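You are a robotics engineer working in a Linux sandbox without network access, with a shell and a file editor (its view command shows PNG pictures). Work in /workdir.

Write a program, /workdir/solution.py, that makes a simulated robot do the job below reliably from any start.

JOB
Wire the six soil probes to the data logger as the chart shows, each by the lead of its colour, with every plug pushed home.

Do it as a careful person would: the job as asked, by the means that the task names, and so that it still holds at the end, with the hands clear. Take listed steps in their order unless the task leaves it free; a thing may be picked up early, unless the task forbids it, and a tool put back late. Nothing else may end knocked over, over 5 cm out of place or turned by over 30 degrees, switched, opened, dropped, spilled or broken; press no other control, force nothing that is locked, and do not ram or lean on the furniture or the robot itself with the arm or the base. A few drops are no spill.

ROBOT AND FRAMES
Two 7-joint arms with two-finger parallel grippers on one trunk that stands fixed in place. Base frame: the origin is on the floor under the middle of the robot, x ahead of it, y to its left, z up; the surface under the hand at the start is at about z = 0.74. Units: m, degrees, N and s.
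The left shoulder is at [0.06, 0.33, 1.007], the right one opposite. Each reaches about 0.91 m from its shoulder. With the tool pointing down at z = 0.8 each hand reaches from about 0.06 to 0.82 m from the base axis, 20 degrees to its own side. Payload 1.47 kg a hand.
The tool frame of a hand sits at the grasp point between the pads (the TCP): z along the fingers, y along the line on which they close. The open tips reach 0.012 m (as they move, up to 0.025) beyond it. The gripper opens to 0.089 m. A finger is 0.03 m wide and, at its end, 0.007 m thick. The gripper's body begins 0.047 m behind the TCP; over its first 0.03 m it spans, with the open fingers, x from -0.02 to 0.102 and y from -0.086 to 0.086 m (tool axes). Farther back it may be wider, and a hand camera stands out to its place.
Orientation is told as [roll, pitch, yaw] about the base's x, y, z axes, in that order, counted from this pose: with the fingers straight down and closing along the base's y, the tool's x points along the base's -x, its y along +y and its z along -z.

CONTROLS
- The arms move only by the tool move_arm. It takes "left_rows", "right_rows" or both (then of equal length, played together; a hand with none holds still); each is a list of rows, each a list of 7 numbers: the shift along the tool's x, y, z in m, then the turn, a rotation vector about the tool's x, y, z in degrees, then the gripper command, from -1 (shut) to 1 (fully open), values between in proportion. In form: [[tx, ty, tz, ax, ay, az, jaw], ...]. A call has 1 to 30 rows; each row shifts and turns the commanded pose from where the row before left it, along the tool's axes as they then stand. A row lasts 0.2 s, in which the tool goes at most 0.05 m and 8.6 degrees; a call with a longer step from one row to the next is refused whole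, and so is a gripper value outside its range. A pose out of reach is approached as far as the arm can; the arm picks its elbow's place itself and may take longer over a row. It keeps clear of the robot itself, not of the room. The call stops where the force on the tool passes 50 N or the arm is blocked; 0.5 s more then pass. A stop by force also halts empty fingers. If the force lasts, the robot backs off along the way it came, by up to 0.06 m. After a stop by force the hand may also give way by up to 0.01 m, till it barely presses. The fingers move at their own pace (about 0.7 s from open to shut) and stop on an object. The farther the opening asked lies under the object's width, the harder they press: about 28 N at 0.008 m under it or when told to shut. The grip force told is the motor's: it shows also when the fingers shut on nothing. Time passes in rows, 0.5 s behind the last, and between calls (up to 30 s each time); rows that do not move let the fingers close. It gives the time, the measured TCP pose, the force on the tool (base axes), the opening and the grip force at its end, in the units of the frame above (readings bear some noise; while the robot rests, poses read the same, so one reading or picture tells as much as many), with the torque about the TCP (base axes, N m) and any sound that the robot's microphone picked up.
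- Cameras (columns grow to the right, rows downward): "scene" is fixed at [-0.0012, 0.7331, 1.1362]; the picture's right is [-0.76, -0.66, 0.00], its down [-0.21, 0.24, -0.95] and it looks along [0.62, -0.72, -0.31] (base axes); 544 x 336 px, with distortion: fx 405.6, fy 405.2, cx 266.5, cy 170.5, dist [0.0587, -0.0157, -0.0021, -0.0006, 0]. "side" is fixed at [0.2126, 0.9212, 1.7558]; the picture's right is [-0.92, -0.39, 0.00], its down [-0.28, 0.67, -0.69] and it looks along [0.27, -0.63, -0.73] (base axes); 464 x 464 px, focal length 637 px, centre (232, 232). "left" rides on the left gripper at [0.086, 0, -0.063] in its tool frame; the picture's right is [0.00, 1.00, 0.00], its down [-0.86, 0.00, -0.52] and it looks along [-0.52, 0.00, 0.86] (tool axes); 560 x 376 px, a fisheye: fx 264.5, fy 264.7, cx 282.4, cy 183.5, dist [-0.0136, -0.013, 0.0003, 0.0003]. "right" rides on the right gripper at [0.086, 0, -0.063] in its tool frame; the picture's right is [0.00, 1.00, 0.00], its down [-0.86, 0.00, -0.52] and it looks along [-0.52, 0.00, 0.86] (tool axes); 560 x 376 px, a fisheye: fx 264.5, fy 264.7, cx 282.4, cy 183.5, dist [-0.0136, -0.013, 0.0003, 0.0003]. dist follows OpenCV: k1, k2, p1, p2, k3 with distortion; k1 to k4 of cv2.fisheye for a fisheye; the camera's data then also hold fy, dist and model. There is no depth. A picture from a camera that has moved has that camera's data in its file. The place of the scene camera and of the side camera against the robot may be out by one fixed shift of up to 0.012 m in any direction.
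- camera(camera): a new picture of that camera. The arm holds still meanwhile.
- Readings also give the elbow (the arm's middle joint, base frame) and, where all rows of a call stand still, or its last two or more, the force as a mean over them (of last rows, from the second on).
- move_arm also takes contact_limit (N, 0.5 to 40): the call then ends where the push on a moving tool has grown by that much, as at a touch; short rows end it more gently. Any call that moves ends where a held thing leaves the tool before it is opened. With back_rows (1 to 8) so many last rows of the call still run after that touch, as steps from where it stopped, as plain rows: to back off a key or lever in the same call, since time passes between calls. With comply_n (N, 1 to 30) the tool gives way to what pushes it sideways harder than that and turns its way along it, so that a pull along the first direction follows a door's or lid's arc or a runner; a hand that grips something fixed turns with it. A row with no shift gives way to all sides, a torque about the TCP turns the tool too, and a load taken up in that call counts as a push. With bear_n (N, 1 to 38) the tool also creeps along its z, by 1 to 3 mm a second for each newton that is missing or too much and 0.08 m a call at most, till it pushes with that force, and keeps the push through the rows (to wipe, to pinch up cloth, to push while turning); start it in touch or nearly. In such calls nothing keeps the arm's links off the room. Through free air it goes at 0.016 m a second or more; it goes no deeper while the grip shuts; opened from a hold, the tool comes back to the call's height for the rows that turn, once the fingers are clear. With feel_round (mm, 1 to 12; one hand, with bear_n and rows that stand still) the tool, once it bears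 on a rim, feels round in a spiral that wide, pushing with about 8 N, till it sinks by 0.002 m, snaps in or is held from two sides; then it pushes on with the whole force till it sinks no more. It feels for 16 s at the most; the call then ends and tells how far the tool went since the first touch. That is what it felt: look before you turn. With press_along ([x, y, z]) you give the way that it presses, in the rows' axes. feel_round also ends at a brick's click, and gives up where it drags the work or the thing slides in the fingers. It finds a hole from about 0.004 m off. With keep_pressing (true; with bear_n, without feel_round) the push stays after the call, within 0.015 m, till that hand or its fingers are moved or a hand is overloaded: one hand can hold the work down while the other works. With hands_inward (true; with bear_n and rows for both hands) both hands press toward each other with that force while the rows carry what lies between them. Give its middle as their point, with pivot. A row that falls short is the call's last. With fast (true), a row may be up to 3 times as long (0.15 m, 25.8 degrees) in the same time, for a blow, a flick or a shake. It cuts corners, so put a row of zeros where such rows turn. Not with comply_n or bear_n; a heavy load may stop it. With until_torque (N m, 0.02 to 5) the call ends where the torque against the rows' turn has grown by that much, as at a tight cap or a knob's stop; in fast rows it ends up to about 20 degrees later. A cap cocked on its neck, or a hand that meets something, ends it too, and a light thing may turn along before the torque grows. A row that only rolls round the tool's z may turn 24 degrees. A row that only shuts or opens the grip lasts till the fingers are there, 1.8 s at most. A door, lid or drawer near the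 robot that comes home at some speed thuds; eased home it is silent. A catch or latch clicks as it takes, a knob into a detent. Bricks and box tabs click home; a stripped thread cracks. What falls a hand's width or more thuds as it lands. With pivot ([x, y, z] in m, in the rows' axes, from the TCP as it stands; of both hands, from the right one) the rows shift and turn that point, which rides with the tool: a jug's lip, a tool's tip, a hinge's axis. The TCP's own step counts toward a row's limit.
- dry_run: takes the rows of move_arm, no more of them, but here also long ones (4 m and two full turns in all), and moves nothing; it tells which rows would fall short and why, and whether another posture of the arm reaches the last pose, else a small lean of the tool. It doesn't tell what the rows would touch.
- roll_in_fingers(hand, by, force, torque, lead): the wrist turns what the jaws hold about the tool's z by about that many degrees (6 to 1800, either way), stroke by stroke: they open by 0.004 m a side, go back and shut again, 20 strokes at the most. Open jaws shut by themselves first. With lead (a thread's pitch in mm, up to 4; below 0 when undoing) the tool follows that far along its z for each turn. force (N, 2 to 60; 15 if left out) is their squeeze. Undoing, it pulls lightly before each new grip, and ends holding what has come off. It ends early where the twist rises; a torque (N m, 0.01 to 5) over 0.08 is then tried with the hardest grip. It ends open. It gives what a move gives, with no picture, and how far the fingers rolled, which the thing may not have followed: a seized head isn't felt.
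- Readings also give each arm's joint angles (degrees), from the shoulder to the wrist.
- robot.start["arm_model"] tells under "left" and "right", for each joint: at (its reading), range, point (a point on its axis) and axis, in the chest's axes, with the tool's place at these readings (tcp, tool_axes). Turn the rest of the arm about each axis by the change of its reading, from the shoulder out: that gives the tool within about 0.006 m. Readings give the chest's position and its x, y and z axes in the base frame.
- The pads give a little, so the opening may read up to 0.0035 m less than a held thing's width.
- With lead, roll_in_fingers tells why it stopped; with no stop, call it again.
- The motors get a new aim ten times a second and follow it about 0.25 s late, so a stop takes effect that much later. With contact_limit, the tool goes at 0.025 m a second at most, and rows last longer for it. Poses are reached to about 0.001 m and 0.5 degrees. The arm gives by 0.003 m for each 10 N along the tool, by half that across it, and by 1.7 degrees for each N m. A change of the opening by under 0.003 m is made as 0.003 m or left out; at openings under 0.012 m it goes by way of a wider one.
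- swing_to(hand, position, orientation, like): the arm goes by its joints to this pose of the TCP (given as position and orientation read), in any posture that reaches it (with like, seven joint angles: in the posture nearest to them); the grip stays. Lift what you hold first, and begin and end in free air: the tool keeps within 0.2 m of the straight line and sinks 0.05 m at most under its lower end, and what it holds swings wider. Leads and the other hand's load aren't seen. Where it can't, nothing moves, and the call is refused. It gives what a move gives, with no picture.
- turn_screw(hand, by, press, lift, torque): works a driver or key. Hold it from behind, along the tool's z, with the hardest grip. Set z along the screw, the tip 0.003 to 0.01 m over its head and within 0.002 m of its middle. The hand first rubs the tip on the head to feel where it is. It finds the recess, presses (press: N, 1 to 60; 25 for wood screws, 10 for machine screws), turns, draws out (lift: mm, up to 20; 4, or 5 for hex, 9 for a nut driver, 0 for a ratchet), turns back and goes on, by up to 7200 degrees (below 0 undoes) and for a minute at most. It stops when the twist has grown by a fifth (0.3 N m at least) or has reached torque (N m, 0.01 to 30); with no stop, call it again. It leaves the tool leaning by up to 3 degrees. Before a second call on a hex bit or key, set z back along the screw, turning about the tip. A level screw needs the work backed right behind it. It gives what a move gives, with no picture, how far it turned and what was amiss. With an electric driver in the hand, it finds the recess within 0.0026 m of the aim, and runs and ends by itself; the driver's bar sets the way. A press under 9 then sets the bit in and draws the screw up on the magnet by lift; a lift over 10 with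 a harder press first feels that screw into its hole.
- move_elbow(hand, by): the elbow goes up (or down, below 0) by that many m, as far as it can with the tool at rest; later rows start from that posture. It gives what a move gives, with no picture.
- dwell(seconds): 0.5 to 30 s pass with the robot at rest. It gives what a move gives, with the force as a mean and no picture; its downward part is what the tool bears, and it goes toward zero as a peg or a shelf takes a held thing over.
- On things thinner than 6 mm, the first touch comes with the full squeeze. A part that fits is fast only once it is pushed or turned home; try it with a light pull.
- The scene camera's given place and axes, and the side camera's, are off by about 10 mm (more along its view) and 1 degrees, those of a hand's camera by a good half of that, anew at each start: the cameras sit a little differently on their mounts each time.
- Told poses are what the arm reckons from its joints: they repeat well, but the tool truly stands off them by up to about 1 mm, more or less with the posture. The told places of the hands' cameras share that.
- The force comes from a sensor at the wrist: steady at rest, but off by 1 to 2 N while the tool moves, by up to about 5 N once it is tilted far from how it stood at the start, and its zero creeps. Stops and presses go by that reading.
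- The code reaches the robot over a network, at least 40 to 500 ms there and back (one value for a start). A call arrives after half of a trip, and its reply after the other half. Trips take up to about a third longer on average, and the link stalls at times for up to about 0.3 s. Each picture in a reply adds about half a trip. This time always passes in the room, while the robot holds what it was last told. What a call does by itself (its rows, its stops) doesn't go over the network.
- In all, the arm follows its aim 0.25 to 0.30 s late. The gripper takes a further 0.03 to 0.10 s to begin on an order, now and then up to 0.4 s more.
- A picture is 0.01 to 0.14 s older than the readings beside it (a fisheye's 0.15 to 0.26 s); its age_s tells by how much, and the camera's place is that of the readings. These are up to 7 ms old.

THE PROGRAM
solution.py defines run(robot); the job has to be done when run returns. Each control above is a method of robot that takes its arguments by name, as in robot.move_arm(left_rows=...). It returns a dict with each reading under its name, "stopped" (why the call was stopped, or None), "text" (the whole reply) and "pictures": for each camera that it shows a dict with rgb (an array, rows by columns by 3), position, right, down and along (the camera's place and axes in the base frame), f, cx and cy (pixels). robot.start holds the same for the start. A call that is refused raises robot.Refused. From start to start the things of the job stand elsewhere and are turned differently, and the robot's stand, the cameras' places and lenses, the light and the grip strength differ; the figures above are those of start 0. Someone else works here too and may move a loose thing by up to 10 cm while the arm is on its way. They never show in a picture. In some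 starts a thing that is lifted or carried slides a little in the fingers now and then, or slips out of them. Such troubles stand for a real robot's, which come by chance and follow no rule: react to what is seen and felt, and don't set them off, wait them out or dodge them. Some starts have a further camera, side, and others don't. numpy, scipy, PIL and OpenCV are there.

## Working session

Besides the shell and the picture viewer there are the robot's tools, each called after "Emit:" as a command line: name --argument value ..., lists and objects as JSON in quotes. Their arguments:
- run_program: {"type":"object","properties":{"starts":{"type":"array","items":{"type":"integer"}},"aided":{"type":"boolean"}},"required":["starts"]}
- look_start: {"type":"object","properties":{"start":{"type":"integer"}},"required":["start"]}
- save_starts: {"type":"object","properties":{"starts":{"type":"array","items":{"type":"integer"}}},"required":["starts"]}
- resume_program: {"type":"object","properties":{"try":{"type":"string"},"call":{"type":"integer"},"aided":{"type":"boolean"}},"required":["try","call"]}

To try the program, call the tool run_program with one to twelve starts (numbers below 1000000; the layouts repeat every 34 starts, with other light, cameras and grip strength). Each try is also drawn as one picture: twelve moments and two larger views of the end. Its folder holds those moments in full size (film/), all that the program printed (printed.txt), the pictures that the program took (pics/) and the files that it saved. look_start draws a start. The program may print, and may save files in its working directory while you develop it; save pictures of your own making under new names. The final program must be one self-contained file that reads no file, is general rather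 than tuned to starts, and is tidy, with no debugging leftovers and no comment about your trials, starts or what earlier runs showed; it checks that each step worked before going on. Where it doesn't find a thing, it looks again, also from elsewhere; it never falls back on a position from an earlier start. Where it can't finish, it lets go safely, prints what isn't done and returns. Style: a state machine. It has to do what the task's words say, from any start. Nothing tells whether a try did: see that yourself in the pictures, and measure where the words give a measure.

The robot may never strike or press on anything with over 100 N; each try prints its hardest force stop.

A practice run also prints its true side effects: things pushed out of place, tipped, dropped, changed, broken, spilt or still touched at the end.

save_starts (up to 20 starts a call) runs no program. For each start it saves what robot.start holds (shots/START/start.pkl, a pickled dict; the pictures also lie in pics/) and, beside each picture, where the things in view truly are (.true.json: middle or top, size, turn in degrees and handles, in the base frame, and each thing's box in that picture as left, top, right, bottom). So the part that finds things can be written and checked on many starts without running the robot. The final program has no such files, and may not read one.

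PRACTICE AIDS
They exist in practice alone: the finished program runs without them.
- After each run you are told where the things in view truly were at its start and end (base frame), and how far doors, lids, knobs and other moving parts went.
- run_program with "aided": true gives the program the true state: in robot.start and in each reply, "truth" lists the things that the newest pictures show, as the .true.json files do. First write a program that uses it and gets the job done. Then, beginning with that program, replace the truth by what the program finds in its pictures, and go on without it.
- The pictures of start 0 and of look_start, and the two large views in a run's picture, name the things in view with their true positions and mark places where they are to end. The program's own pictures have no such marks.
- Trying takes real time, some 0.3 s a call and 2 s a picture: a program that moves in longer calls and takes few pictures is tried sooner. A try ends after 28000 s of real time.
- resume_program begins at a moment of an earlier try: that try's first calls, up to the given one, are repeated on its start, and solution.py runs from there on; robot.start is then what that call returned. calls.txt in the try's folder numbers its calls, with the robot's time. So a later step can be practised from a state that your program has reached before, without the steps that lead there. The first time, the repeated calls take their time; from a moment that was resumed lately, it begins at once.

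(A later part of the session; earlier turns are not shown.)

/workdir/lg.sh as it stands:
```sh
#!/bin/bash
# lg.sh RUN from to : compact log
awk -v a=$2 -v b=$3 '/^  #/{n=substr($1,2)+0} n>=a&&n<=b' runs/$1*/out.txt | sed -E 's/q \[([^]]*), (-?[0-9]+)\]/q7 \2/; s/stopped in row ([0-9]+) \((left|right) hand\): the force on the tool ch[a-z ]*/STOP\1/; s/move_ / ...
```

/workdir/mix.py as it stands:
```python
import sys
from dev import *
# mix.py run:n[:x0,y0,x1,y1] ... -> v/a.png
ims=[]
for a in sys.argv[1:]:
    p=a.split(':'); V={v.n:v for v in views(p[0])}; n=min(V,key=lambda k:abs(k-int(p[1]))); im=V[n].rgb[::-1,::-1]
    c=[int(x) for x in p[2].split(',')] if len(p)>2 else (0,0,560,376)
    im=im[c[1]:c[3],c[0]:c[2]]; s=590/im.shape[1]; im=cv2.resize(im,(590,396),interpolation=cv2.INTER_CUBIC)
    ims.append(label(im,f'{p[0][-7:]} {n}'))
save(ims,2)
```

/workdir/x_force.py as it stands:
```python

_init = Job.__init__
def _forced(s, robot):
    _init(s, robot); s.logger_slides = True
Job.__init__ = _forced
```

Emit:
run_program --starts '[29,33,0,8,21,14]'

```text
start 29: the program ran to its end; ended at 1902 s after 880 calls; force stops 0; side effects: none; picture: runs/081_start29/film.png
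truly, at the start (base frame, m): probe lead middle [0.387, 0.315, 0.744]; probe plug middle [0.321, 0.168, 0.746], turned 4.0 degrees; probe plug middle [0.361, 0.156, 0.746], turned 19.0 degrees; probe lead middle [0.466, 0.474, 0.743]; probe plug middle [0.433, 0.317, 0.747], turned -45.0 degrees; probe plug middle [0.471, 0.314, 0.746], turned 132.0 degrees; probe lead middle [0.38, 0.313, 0.744]; probe plug middle [0.433, 0.164, 0.746], turned -158.0 degrees; probe plug middle [0.469, 0.177, 0.746], turned -158.0 degrees; probe lead middle [0.377, -0.094, 0.743]; probe plug middle [0.337, 0.068, 0.746], turned -172.0 degrees; probe plug middle [0.375, 0.06, 0.746], turned 6.0 degrees; probe lead middle [0.446, -0.118, 0.742]; probe plug middle [0.419, 0.041, 0.746], turned 127.0 degrees; probe plug middle [0.456, 0.043, 0.746], turned 25.0 degrees; probe lead middle [0.52, -0.099, 0.742]
truly, at the end (base frame, m): probe lead middle [0.476, 0.365, 0.764]; probe plug middle [0.598, 0.502, 0.785], turned 95.0 degrees; probe plug middle [0.592, 0.226, 0.785], turned 98.0 degrees; probe lead middle [0.455, 0.364, 0.756]; probe plug middle [0.599, 0.432, 0.785], turned 96.0 degrees; probe plug middle [0.59, 0.271, 0.785], turned 95.0 degrees; probe lead middle [0.464, 0.25, 0.761]; probe plug middle [0.597, 0.136, 0.785], turned 77.0 degrees; probe plug middle [0.599, 0.362, 0.785], turned 39.0 degrees; probe lead middle [0.45, 0.081, 0.757]; probe plug middle [0.576, -0.039, 0.785], turned 73.0 degrees; probe plug middle [0.594, 0.181, 0.785], turned 90.0 degrees; probe lead middle [0.43, -0.02, 0.757]; probe plug middle [0.601, 0.046, 0.785], turned 90.0 degrees; probe plug middle [0.563, -0.108, 0.785], turned 58.0 degrees; probe lead middle [0.435, -0.021,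 0.759]
RELEASE: the right arm fell short of its goal
RELEASE: the right arm fell short of its goal
RELEASE: the left arm fell short of its goal
RELEASE: the right arm fell short of its goal
RELEASE: the left arm fell short of its goal
GRIP: the purple plug is not held well enough to be pushed
RELEASE: the left arm fell short of its goal
 0 not done 881 calls 1677 s

start 33: the program ran to its end; ended at 1764 s after 866 calls; force stops 0; side effects: none; picture: runs/081_start33/film.png
truly, at the start (base frame, m): probe lead middle [0.463, 0.443, 0.744]; probe plug middle [0.388, 0.304, 0.746], turned 169.0 degrees; probe plug middle [0.431, 0.282, 0.746], turned 152.0 degrees; probe lead middle [0.483, 0.463, 0.744]; probe plug middle [0.463, 0.283, 0.747], turned -172.0 degrees; probe plug middle [0.508, 0.336, 0.746], turned 158.0 degrees; probe lead middle [0.557, 0.449, 0.742]; probe plug middle [0.54, 0.29, 0.746], turned 4.0 degrees; probe plug middle [0.577, 0.29, 0.746], turned 179.0 degrees; probe lead middle [0.373, 0.023, 0.742]; probe plug middle [0.413, 0.179, 0.746], turned -21.0 degrees; probe plug middle [0.449, 0.165, 0.746], turned -21.0 degrees; probe lead middle [0.448, -0.098, 0.742]; probe plug middle [0.455, 0.062, 0.746], turned -2.0 degrees; probe plug middle [0.493, 0.056, 0.746], turned 163.0 degrees; probe lead middle [0.566, -0.148, 0.742]
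truly, at the end (base frame, m): probe lead middle [0.489, 0.316, 0.761]; probe plug middle [0.601, 0.479, 0.785], turned -88.0 degrees; probe plug middle [0.627, 0.217, 0.785], turned -88.0 degrees; probe lead middle [0.476, 0.316, 0.758]; probe plug middle [0.608, 0.41, 0.785], turned -88.0 degrees; probe plug middle [0.621, 0.262, 0.785], turned 99.0 degrees; probe lead middle [0.488, 0.263, 0.757]; probe plug middle [0.639, 0.128, 0.785], turned -90.0 degrees; probe plug middle [0.615, 0.34, 0.785], turned 97.0 degrees; probe lead middle [0.507, -0.002, 0.765]; probe plug middle [0.591, -0.059, 0.785], turned -83.0 degrees; probe plug middle [0.633, 0.172, 0.785], turned 98.0 degrees; probe lead middle [0.475, -0.039, 0.756]; probe plug middle [0.651, 0.039, 0.785], turned 85.0 degrees; probe plug middle [0.598, -0.128, 0.785], turned -74.0 degrees; probe lead middle [0.556, -0.077, 0.762]
GRIP: the yellow plug is not held well enough to be pushed
RELEASE: the right arm fell short of its goal
RELEASE: the left arm fell short of its goal
RELEASE: the right arm fell short of its goal
RELEASE: the right arm fell short of its goal
RELEASE: the left arm fell short of its goal
RELEASE: the left arm fell short of its goal
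 0 not done 867 calls 1576 s

start 0: the program ran to its end; ended at 1800 s after 751 calls; force stops 0; side effects: none; picture: runs/081_start0/film.png
truly, at the start (base frame, m): probe lead middle [0.404, 0.375, 0.74]; probe plug middle [0.433, 0.2, 0.746], turned -166.0 degrees; probe plug middle [0.465, 0.25, 0.747], turned -176.0 degrees; probe lead middle [0.588, 0.433, 0.742]; probe plug middle [0.529, 0.284, 0.746], turned 105.0 degrees; probe plug middle [0.566, 0.274, 0.746], turned 48.0 degrees; probe lead middle [0.492, 0.281, 0.744]; probe plug middle [0.523, 0.131, 0.746], turned 22.0 degrees; probe plug middle [0.563, 0.129, 0.746], turned 23.0 degrees; probe lead middle [0.423, -0.098, 0.742]; probe plug middle [0.425, 0.063, 0.746], turned 0.0 degrees; probe plug middle [0.463, 0.058, 0.746], turned 165.0 degrees; probe lead middle [0.551, -0.173, 0.743]; probe plug middle [0.515, -0.012, 0.746], turned 10.0 degrees; probe plug middle [0.538, -0.018, 0.746], turned 9.0 degrees; probe lead middle [0.58, -0.108, 0.746]
truly, at the end (base frame, m): probe lead middle [0.543, 0.272, 0.76]; probe plug middle [0.636, 0.435, 0.785], turned -70.0 degrees; probe plug middle [0.693, 0.165, 0.785], turned 96.0 degrees; probe lead middle [0.531, 0.286, 0.757]; probe plug middle [0.695, 0.21, 0.785], turned 93.0 degrees; probe plug middle [0.662, 0.37, 0.785], turned 112.0 degrees; probe lead middle [0.544, 0.2, 0.759]; probe plug middle [0.687, 0.076, 0.785], turned 89.0 degrees; probe plug middle [0.687, 0.304, 0.785], turned 112.0 degrees; probe lead middle [0.548, 0.022, 0.758]; probe plug middle [0.673, -0.1, 0.785], turned -97.0 degrees; probe plug middle [0.693, 0.12, 0.785], turned -54.0 degrees; probe lead middle [0.523, -0.076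, 0.759]; probe plug middle [0.69, -0.015, 0.785], turned 65.0 degrees; probe plug middle [0.662, -0.169, 0.785], turned 79.0 degrees; probe lead middle [0.548, -0.091, 0.763]
: the right arm fell short of its goal
HOLD: the right arm doesn't reach the purple plug in its socket
RELEASE: the left arm fell short of its goal
HOLD: the right arm doesn't reach the green plug in its socket
HOLD: the right arm doesn't reach the green plug in its socket
HOLD: the right arm doesn't reach the green plug in its socket
HOLD: the right arm doesn't reach the green plug in its socket
 2 not done 752 calls 1429 s

start 8: the program ran to its end; ended at 3028 s after 1220 calls; force stops 0; side effects: none; picture: runs/081_start8/film.png
truly, at the start (base frame, m): probe lead middle [0.451, 0.234, 0.743]; probe plug middle [0.444, 0.075, 0.746], turned 3.0 degrees; probe plug middle [0.48, 0.074, 0.746], turned 2.0 degrees; probe lead middle [0.478, 0.265, 0.743]; probe plug middle [0.52, 0.113, 0.747], turned -130.0 degrees; probe plug middle [0.559, 0.123, 0.746], turned 24.0 degrees; probe lead middle [0.613, 0.167, 0.742]; probe plug middle [0.586, 0.011, 0.746], turned 157.0 degrees; probe plug middle [0.624, 0.005, 0.746], turned 1.0 degrees; probe lead middle [0.492, -0.161, 0.742]; probe plug middle [0.506, -0.036, 0.746], turned 61.0 degrees; probe plug middle [0.538, -0.015, 0.746], turned -165.0 degrees; probe lead middle [0.541, -0.318, 0.742]; probe plug middle [0.505, -0.161, 0.746], turned -180.0 degrees; probe plug middle [0.543, -0.157, 0.746], turned 169.0 degrees; probe lead middle [0.638, -0.297, 0.742]
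truly, at the end (base frame, m): probe lead middle [0.64, 0.09, 0.788]; probe plug middle [0.654, 0.287, 0.785], turned 100.0 degrees; probe plug middle [0.708, 0.005, 0.785], turned 105.0 degrees; probe lead middle [0.532, 0.105, 0.756]; probe plug middle [0.698, 0.051, 0.784], turned -97.0 degrees; probe plug middle [0.664, 0.218, 0.785], turned 102.0 degrees; probe lead middle [0.564, 0.0, 0.757]; probe plug middle [0.734, -0.08, 0.785], turned 110.0 degrees; probe plug middle [0.675, 0.148, 0.785], turned 101.0 degrees; probe lead middle [0.572, -0.086, 0.756]; probe plug middle [0.725, -0.036, 0.785], turned 101.0 degrees; probe plug middle [0.7, -0.212, 0.785], turned -111.0 degrees; probe lead middle [0.52, -0.214, 0.755]; probe plug middle [0.673, -0.276, 0.785], turned 63.0 degrees; probe plug middle [0.666, -0.168, 0.748], turned -117.0 degrees; probe lead middle [0.563, -0.177, 0.759]
h the white plug is held back
RECOVER: something holds the right hand down
CARRY: the hand with the white plug is held back
CARRY: the hand with the white plug is held back
REGRIP: the red plug doesn't go home
FEEL: the right arm was stopped on its way
PUT_DOWN: the hand with the white plug is held back
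FEEL: the right arm was stopped on its way
PUT_DOWN: the hand with the white plug is held back
 4 not done 1221 calls 2685 s

start 21: the program ran to its end; ended at 2050 s after 927 calls; force stops 0; side effects: none; picture: runs/081_start21/film.png
truly, at the start (base frame, m): probe lead middle [0.393, 0.256, 0.743]; probe plug middle [0.326, 0.107, 0.747], turned 88.0 degrees; probe plug middle [0.364, 0.101, 0.747], turned -17.0 degrees; probe lead middle [0.443, 0.278, 0.744]; probe plug middle [0.405, 0.123, 0.746], turned 164.0 degrees; probe plug middle [0.443, 0.118, 0.746], turned -180.0 degrees; probe lead middle [0.5, 0.3, 0.742]; probe plug middle [0.492, 0.141, 0.746], turned -173.0 degrees; probe plug middle [0.531, 0.142, 0.746], turned 27.0 degrees; probe lead middle [0.29, -0.135, 0.732]; probe plug middle [0.329, 0.02, 0.746], turned -24.0 degrees; probe plug middle [0.364, 0.005, 0.746], turned -24.0 degrees; probe lead middle [0.426, -0.246, 0.743]; probe plug middle [0.404, -0.086, 0.746], turned 28.0 degrees; probe plug middle [0.441, -0.086, 0.747], turned -123.0 degrees; probe lead middle [0.475, -0.121, 0.743]
truly, at the end (base frame, m): probe lead middle [0.454, 0.237, 0.762]; probe plug middle [0.552, 0.38, 0.785], turned -98.0 degrees; probe plug middle [0.595, 0.114, 0.785], turned 94.0 degrees; probe lead middle [0.433, 0.217, 0.758]; probe plug middle [0.553, 0.31, 0.785], turned -94.0 degrees; probe plug middle [0.595, 0.158, 0.785], turned -91.0 degrees; probe lead middle [0.437, 0.115, 0.756]; probe plug middle [0.594, 0.023, 0.785], turned 93.0 degrees; probe plug middle [0.553, 0.24, 0.785], turned 96.0 degrees; probe lead middle [0.44, -0.025, 0.757]; probe plug middle [0.546, -0.152, 0.785], turned -94.0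 degrees; probe plug middle [0.594, 0.068, 0.785], turned -88.0 degrees; probe lead middle [0.426, -0.133, 0.761]; probe plug middle [0.542, -0.222, 0.785], turned -77.0 degrees; probe plug middle [0.594, -0.067, 0.785], turned -84.0 degrees; probe lead middle [0.456, -0.151, 0.76]
RELEASE: the left arm fell short of its goal
RELEASE: the left arm fell short of its goal
RELEASE: the right arm fell short of its goal
REGRIP: the yellow plug has fallen off its socket
GRIP: the yellow plug is not held well enough to be pushed
RELEASE: the right arm fell short of its goal
RELEASE: the right arm fell short of its goal
RELEASE: the left arm fell short of its goal
 0 not done 928 calls 1819 s

start 14: the program ran to its end; ended at 2193 s after 1050 calls; force stops 0; side effects: none; picture: runs/081_start14/film.png
truly, at the start (base frame, m): probe lead middle [0.303, 0.159, 0.668]; probe plug middle [0.358, 0.046, 0.748], turned -121.0 degrees; probe plug middle [0.385, 0.08, 0.747], turned -132.0 degrees; probe lead middle [0.531, 0.231, 0.743]; probe plug middle [0.471, 0.083, 0.746], turned 170.0 degrees; probe plug middle [0.503, 0.072, 0.746], turned 149.0 degrees; probe lead middle [0.576, 0.255, 0.743]; probe plug middle [0.548, 0.092, 0.746], turned 1.0 degrees; probe plug middle [0.585, 0.1, 0.746], turned -14.0 degrees; probe lead middle [0.303, -0.201, 0.667]; probe plug middle [0.357, -0.087, 0.748], turned -52.0 degrees; probe plug middle [0.384, -0.121, 0.747], turned -47.0 degrees; probe lead middle [0.496, -0.186, 0.742]; probe plug middle [0.461, -0.029, 0.746], turned 13.0 degrees; probe plug middle [0.499, -0.025, 0.746], turned 178.0 degrees; probe lead middle [0.582, -0.281, 0.742]
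truly, at the end (base frame, m): probe lead middle [0.5, 0.183, 0.765]; probe plug middle [0.594, 0.337, 0.785], turned -74.0 degrees; probe plug middle [0.65, 0.074, 0.785], turned -91.0 degrees; probe lead middle [0.497, 0.151, 0.758]; probe plug middle [0.611, 0.269, 0.785], turned 109.0 degrees; probe plug middle [0.65, 0.119, 0.785], turned 101.0 degrees; probe lead middle [0.494, 0.104, 0.758]; probe plug middle [0.651, -0.016, 0.785], turned 93.0 degrees; probe plug middle [0.627, 0.201, 0.785], turned 105.0 degrees; probe lead middle [0.513, -0.105, 0.758]; probe plug middle [0.629, -0.205, 0.785], turned -85.0 degrees; probe plug middle [0.651, 0.028, 0.785], turned -89.0 degrees; probe lead middle [0.521, -0.211, 0.758]; probe plug middle [0.638, -0.274, 0.785], turned 94.0 degrees; probe plug middle [0.652, -0.107, 0.785], turned 81.0 degrees; probe lead middle [0.507, -0.2, 0.761]
ELEASE: the right arm fell short of its goal
GRIP: the fingers don't get the purple plug alone
RELEASE: the left arm fell short of its goal
GRIP: the fingers don't get the purple plug alone
GRIP: the fingers don't get the purple plug alone
REGRIP: the purple plug doesn't go home
REGRIP: the purple plug doesn't go home
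REGRIP: the purple plug doesn't go home
REGRIP: the purple plug doesn't go home
 2 not done 1051 calls 1882 s
```

```bash
cd /workdir; for s in 29 0 8 14; do python sl.py 081_start$s | grep '>1\.' | grep -v relay | sed -E 's/ RELEASE: the (l|r)[a-z]* arm fell short of its goal/ short\1/g' | cut -c1-300; echo; done
```

```text
306 red 0.386,0.242,-108 c0.01 >1.1 l-60 (3,0,9,0) d4.7(3.5|1) 4.4 8.1 9.0 REGRIP @-3.9 REGRIP @-3.9 14.1 SNAP 19.2 MOVED7 !364 shortr BOX1 +3 +2 -2.0
379 blue 0.375,0.063,105 c0.03 >1.2 l10 (3,0,9,0) r7/12 d5.2(2.1|-2) 7.1 8.0 9.0 REGRIP @-4.2 REGRIP @-4.3 SNAP 14.7 !434 shortr
477 white 0.458,0.065,74 c0.01 >1.5 l10 (3,0,9,0) d1.5(-0.5|2) d4.0(4.8|3) 6.5 9.8 REGRIP @-7.2 REGRIP @-7.6 9.2 12.7 16.7 REGRIP MOVED9 @-6.8 10.3 12.8 16.4 REGRIP MOVED8 @-5.8 12.3 14.4 17.6 REGRIP MOVED7 @-4.3 14.5 SNAP 18.5 !562 shortl BOX1 +13 -1 +9.2
576 yellow 0.473,0.318,-94 c0.04 >1.0 l-60 (3,0,9,0) d0.3(0.3|0) d0.1(0.1|-0) d4.5(3.4|1) 4.6 7.9 12.3 REGRIP MOVED5 @-5.7 REGRIP @-6.0 12.0 15.8 REGRIP MOVED6 @-4.6 13.4 16.6 REGRIP MOVED6 @-3.7 15.3 REGRIP @-1.9 SNAP 17.4 !658 shortr BOX1 +7 +4 -7.3
675 green 0.438,0.188,-94 c0.03 >1.3 l-60 (7,0,9,0) d4.7(4.5|3) 5.0 9.1 9.9 REGRIP @-4.1 REGRIP @-4.2 11.2 13.2 SNAP 17.0 MOVED5 !733 shortl BOX1 +3 -0 +1.3
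772 purple 0.416,0.022,96 c0.10 >1.4 l10 (3,0,9,0) !781 GRIP: the purple plug is not held well enough to be pushed
797 purple 0.468,-0.014,100 c0.02 >1.4 l10 (3,0,9,0) d3.2(5.3|0) 3.6 7.9 9.4 REGRIP @-4.9 REGRIP @-5.1 12.4 14.6 18.1 REGRIP MOVED10 @-4.4 SNAP 14.5 !861 shortl BOX1 +5 -0 +3.2 INSPECT @0.3 @-0.5 @1.1 @0.7 @0.7 @1.0 @0.8 @0.4 @1.0 @-0.6 @1.5 @0.2 FINISH

292 red 0.469,0.250,-75 c0.12 >1.1 l-60 (3,0,9,0) r-7/12 d5.9(3.3|1) 6.0 8.9 9.6 REGRIP @-4.1 REGRIP @-4.6 SNAP 13.9 !354 shortr
369 blue 0.463,0.058,91 c0.02 >1.2 l10 (3,0,9,0) d3.3(2.7|3) 5.4 8.9 10.0 REGRIP @-4.2 REGRIP @-4.7 SNAP 14.2 !428 shortr BOX1 +2 +0 -1.0
470 yellow 0.579,0.255,-74 c0.12 >1.0 l-60 (12,0,9,0) d3.7(2.8|2) 4.0 7.8 10.4 REGRIP @-5.0 REGRIP @-4.9 12.7 SNAP 16.9 !525 shortr BOX1 +2 +0 -1.6
540 purple 0.587,-0.008,69 c0.02 >1.4 l10 (3,0,9,0) d4.2(4.3|1) 6.2 8.9 10.9 REGRIP @-4.4 !569 HOLD: the right arm doesn't reach the purple plug in its socket
575 white 0.516,-0.033,89 c0.11 >1.5 l10 (12,0,9,0) d5.0(3.0|2) 5.5 9.8 REGRIP @-4.7 REGRIP @-5.4 11.6 13.8 SNAP 18.8 MOVED6 !631 shortl BOX1 +3 -0 +2.3
645 green 0.532,0.102,-50 c0.07 >1.3 l-60 (7,0,9,0) r-20/12 d5.3(2.9|4) 8.1 9.9 REGRIP @-4.5 !674 HOLD: the right arm doesn't reach the green plug in its socket INSPECT @-1.5 @1.4 @0.2 @-0.6 @1.2 @-4.7 @0.8 @-4.8 @1.0 @0.4 @0.5 @1.4 REGRIP @-4.8 !695 HOLD: the right arm doesn't reach the green plug 

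293 blue 0.506,-0.046,115 c0.03 >1.2 l10 (12,0,9,0) d4.4(4.4|3) 4.5 d0.2(0.4|0) d1.2(2.9|3) 0.2 d0.4(0.3|1) d4.0(3.1|4) 5.0 d0.2(0.5|-0) d0.5(0.4|-0) d4.5(4.1|3) 5.1 !346 FEEL: the blue plug doesn't find its socket
367 blue 0.586,-0.019,84 c0.08 >1.2 r-60 (12,0,9,0) r20/12 d5.3(2.6|2) 4.3 8.3 9.1 REGRIP @-4.9 REGRIP @-5.0 11.2 12.3 15.0 17.9 REGRIP MOVED8 @-2.2 SNAP 15.3 !434 shortr BOX1 +5 +1 -2.4
446 green 0.587,0.028,-98 c0.07 >1.3 r-25 (7,0,9,0) r-14/12 d4.8(2.7|1) 6.5 9.7 REGRIP @-4.6 REGRIP @-4.8 11.4 SNAP 15.0 !503 shortl BOX1 +2 -0 +0.6
545 yellow 0.533,0.131,-17 c0.02 >1.0 l10 (12,0,9,0) r14/12 d4.7(3.9|3) 4.7 d2.7(3.6|1) 1.8 d1.1(0.2|-0) d1.7(-0.2|-0) d2.5(0.5|-0) d6.2(4.3|5) 6.5 6.4 6.4 REGRIP @None @None !594 REGRIP: the yellow plug has fallen off its socket
603 yellow 0.679,0.065,-11 c0.02 >1.0 l10 (12,0,9,0) r14/12 d0.7(0.0|-0) d4.9(2.4|-1) 5.6 8.5 14.4 REGRIP @-5.5 !635 HOLD: the left arm doesn't reach the yellow plug in its socket BOX1 +2 -0 -1.6
675 purple 0.570,-0.187,84 c0.04 >1.4 r-60 (7,0,9,-2) r14/12 d5.3(3.4|-2) 7.6 8.6 11.3 REGRIP @-4.3 REGRIP @-4.3 21.6 REGRIP MOVED13 @-4.6 19.2 REGRIP MOVED12 @-4.5 19.4 REGRIP MOVED12 @-4.3 20.9 REGRIP MOVED12 @-4.3 18.1 REGRIP MOVED10 @-4.1 !754 REGRIP: the purple plug doesn't go home BOX1 +34 -7 
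915 white 0.479,-0.202,105 c0.06 >1.5 r-60 (12,0,9,0) r-20/6 !938 CARRY: the hand with the white plug is held back
946 white 0.631,-0.196,28 c0.04 >1.5 r-60 (12,0,9,0) r-20/6 !969 CARRY: the hand with the white plug is held back
986 red 0.599,0.020,168 c0.05 >1.1 l10 (7,-7,9,0) r-14/12 d4.0(7.9|3) 5.0 d5.8(5.3|4) 9.6 REGRIP @-5.7 !1018 REGRIP: the red plug doesn't go home
1079 white 0.603,-0.196,55 c0.09 >1.5 r-60 (12,0,9,0) r-20/6 !1101 FEEL: the right arm was stopped on its way !1107 PUT_DOWN: the hand with the white plug is held back
1120 white 0.687,-0.163,4 c0.05 >1.5 r-60 (12,0,9,0) r-20/6 !1142 FEEL: the right arm was stopped on its way !1146 PUT_DOWN: the hand with the white plug is held back BOX1 -2 -1 -0.8
1163 white 0.691,-0.176,-16 c0.25 >1.5 r-60 RAKE SEARCH SEARCH SEARCH SEARCH SEARCH SEARCH SEARCH FINISH !1220 Not done: the red plug is not home in its logger. !1220 Not done: the yellow plug is not home in its logger. !1220 Not done: the purple plug is not home in its logger. !1220 Not done: the w

360 white 0.500,-0.057,93 c0.03 >1.5 l10 (12,0,9,0) d4.4(3.1|2) 5.0 9.4 10.2 REGRIP @-4.3 REGRIP MOVED4 @-5.8 10.1 13.1 18.8 REGRIP SNAP MOVED6 @-1.2 15.4 REGRIP @0.2 15.8 REGRIP @0.4 16.7 REGRIP @0.4 16.0 REGRIP @0.1 15.6 REGRIP @0.3 !445 REGRIP: the white plug doesn't go home !447 RECOVER: the lef
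459 blue 0.447,-0.096,110 c0.01 >1.2 l10 (3,0,9,0) MOVED4 d1.3(4.4|3) -0.2 d-0.2(0.1|-0) d0.5(0.3|0) d-0.2(0.4|-0) d3.8(4.2|2) 7.0 8.9 10.9 REGRIP @-4.3 REGRIP @-4.3 11.7 12.9 14.5 17.8 REGRIP MOVED8 @-1.6 SNAP 14.4 !536 shortr BOX1 +3 -2 -2.4
548 green 0.522,0.103,-101 c0.22 >1.3 r-25 (7,0,9,0) r-14/12 !555 GRIP: the fingers don't get the green plug alone
586 yellow 0.527,0.016,-98 c0.05 >1.0 r-25 (12,0,9,0) !595 GRIP: the yellow plug is not held well enough to be pushed
611 yellow 0.477,0.040,-97 c0.05 >1.0 r-25 (12,0,9,0) MOVED5 d2.6(3.8|1) 1.9 8.1 14.9 REGRIP MOVED8 @-7.2 REGRIP MOVED5 @-4.9 10.7 12.9 15.9 REGRIP MOVED6 @-3.9 11.8 SNAP 15.7 !677 shortr BOX1 +5 +1 -4.1
686 red 0.443,0.098,-83 c0.04 >1.1 r-25 (7,0,9,0) MOVED5 d4.3(4.9|1) 4.8 8.1 11.3 REGRIP MOVED5 @-6.0 REGRIP MOVED5 @-5.2 12.8 14.6 18.3 REGRIP MOVED8 @-3.8 12.8 SNAP 16.5 !756 shortr BOX1 +7 +1 -4.5
809 green 0.477,0.065,-75 c0.04 >1.3 r-25 (3,0,9,0) r-7/12 d3.0(3.2|3) 4.0 7.3 9.3 REGRIP @-7.0 REGRIP @-8.8 6.5 8.3 10.6 14.0 18.1 REGRIP MOVED16 @-7.6 7.4 9.1 11.5 SNAP 16.3 MOVED7 !885 shortl BOX1 +18 -0 +5.5
947 purple 0.522,-0.292,112 c0.07 >1.4 r-60 (12,0,9,0) r14/12 d5.1(2.9|-2) 7.0 8.2 10.9 REGRIP MOVED5 @-6.8 !976 REGRIP: the purple plug doesn't go home INSPECT @0.5 @0.5 @0.8 @0.8 @0.2 @0.8 @0.6 @-6.5 @0.4 @-0.2 @1.1 @-0.6 REGRIP @-8.0 !997 REGRIP: the purple plug doesn't go home BOX1 +3 +1 +1.1 IN
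```

```bash
cd /workdir && ./lg.sh 081_start8 702 728 150 | grep -v "seen"; python sl.py 081_start8 | grep -A1 "^675" | cut -c250-520; python mix.py 081_start8:722 081_start8:728
```

```text
  #702 r 8 [0.6789 -0.1195 0.805] [13.8 -5.9 -3.6] q7 162 F [-5.2 -3.0 2.3] gap 0.0128 t 1645.1 
  push 9.20318125998298 11.326656442820612 [-4.8953  3.2628  2.    ]
 == REGRIP  (cpu 94)
  #703 r 1 [0.679 -0.1194 0.8052] [13.8 -5.9 -3.6] q7 162 F [0.1 0.3 -0.1] gap 0.0216 t 1646.9 
  #704 r 5 [0.6517 -0.128 0.8477] [13.8 -5.9 -3.6] q7 161 F [0.2 0.1 -0.2] gap 0.0216 t 1648.7 
  #705 camera right
  moved 0.003153732374360685
 == HOLD  (cpu 94)
  #706 r 14 [0.6519 -0.1276 0.929] [13.8 -5.9 -3.6] q7 166 F [0.1 -0.1 0.0] gap 0.0216 t 1653.6 
  #707 r 1 [0.6519 -0.1278 0.9289] [13.8 -5.9 -3.6] q7 166 F [0.1 0.0 0.2] gap 0.0888 t 1655.0 
  #708 r 12 [0.3296 -0.3801 0.968] [0.0 -0.5 34.3] q7 102 F [0.0 0.3 0.5] gap 0.0888 t 1658.3 
  #709 l 24 [0.7283 0.2512 0.9276] [10.4 15.7 158.7] q7 -30 F [-0.5 -1.0 -0.2] gap 0.0888 t 1664.3 
  #710 l 1 [0.7281 0.2513 0.9272] [10.4 15.8 158.8] q7 -30 F [-0.1 -0.5 -0.3] gap 0.0224 t 1665.9 
  #711 r 1 [0.3305 -0.3789 0.9899] [0.1 0.1 34.4] q7 102 F [0.2 0.0 0.1] gap 0.0888 t 1667.0 
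  #712 swing r 0 [0.4797 -0.0798 0.9799] [0.0 -0.2 -6.9] q7 -142 F [0.1 0.0 0.5] gap 0.0888 t 1672.8 
  #713 r 6 [0.6542 -0.1146 0.9304] [0.2 -2.9 -1.3] q7 -159 F [0.2 0.3 0.1] gap 0.0888 t 1674.9 
  #714 r 1 [0.6538 -0.1148 0.9301] [0.2 -3.0 -1.4] q7 -159 F [-0.2 0.2 0.4] gap 0.0224 t 1676.6 
  #715 l 6 [0.728 0.0504 0.9267] [10.4 15.8 158.8] q7 -9 F [-1.0 -0.9 -0.2] gap 0.0224 t 1678.8 
  #716 l 1 [0.7282 0.0509 0.9267] [10.4 15.8 158.8] q7 -9 F [-0.6 -0.6 -0.2] gap 0.0 t 1680.0 
  #717 l 2 [0.7433 0.0299 0.866] [10.4 15.8 158.8] q7 -8 F [-0.8 -1.1 -0.2] gap 0.0 t 1683.5 
  #718 l 11 [0.7434 0.0304 0.8579] [10.4 15.8 158.8] q7 -8 F [-0.9 -0.4 0.7] gap 0.0 t 1685.7 >> STOP7
  #719 l 4 [0.7434 0.0304 0.8577] [10.3 16.2 158.8] q7 -8 F [-3.0 1.9 11.0] gap 0.0 t 1687.3 
  #720 l 4 [0.743 0.0305 0.8576] [10.3 17.2 158.8] q7 -9 F [-5.5 3.4 27.3] gap 0.0 t 1689.0 
  #721 l 4 [0.7427 0.0306 0.8578] [10.3 18.0 158.8] q7 -9 F [2.0 -0.2 27.5] gap 0.0 t 1690.7 
  #722 l 4 [0.7428 0.0306 0.8583] [10.2 18.4 158.7] q7 -9 F [-1.2 -0.5 2.0] gap 0.0 t 1692.9 >> stops so far: 1 | stopped in row 4 (left hand): the ar
  #723 r 5 [0.6547 -0.115 0.8472] [0.2 -3.0 -1.4] q7 -159 F [0.0 -0.1 0.1] gap 0.0224 t 1694.7 >> stops so far: 1
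 == REGRIP  (cpu 95)
  #724 camera right
  moved 0.00036448384783783675
  #725 r 4 [0.6797 -0.1158 0.8025] [0.2 -3.0 -1.4] q7 -159 F [0.0 0.0 0.2] gap 0.0224 t 1699.0 >> stops so far: 1
  #726 r 1 [0.6797 -0.1155 0.8027] [0.2 -3.0 -1.3] q7 -159 F [-0.1 1.0 0.1] gap 0.0128 t 1700.2 >> stops so far: 1
 == PUSH  (cpu 95)
  #727 r 8 [0.6917 -0.1172 0.802] [-0.2 -3.1 -1.0] q7 -159 F [-7.6 -1.6 4.2] gap 0.0128 t 1702.7 >> stops so far: 1
  push 14.0 21.62567520579648 [-7.5646  1.7596  4.    ]
 == REGRIP  (cpu 95)
  #728 r 1 [0.6916 -0.1173 0.802] [-0.2 -3.0 -0.9] q7 -160 F [0.2 -0.1 0.4] gap 0.0224 t 1704.4 >> stops so far: 1
EGRIP: the purple plug doesn't go home BOX1 +34 -7 +14.8
```

View /workdir/v/a.png

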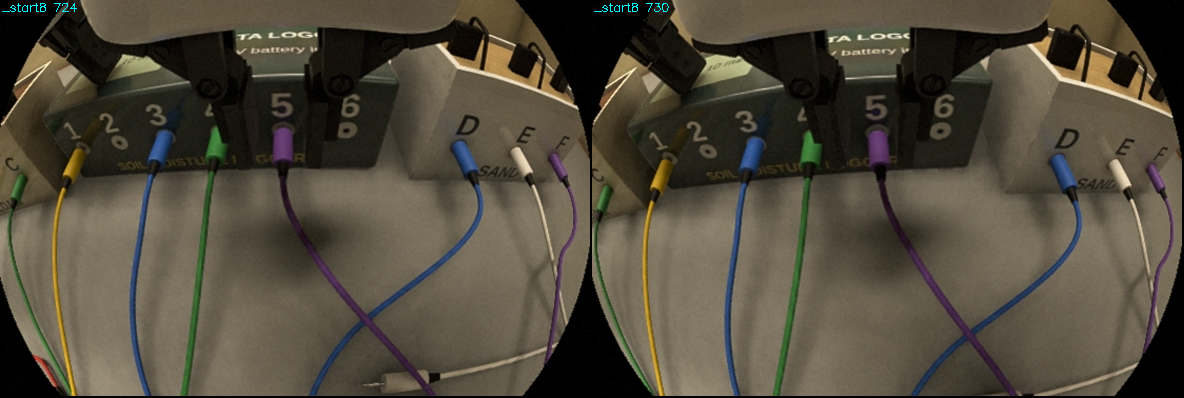

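```bash
cd /workdir && cat build.sh && wc -l src/*
```

```text
#!/bin/bash
cd /workdir
cat src/p[1-9]*.py > sol.py
if [ "$1" = final ]; then cp sol.py solution.py
elif [ "$1" = resume ]; then (cat sol.py; echo "RESUME = ('$2', $3, ${4:-9999})"; cat src/dev_wrap.py) > solution.py
elif [ -n "$1" ]; then cat sol.py $1 src/dev_wrap.py > solution.py
else cat sol.py src/dev_wrap.py > solution.py; fi
python -m py_compile solution.py
    92 src/dev_wrap.py
   127 src/p1_geometry.py
   212 src/p2_sockets.py
   235 src/p3_plugs.py
    79 src/p4_chart.py
   265 src/p5_arm.py
   444 src/p6_plan.py
   554 src/p7_job.py
  2008 total
```

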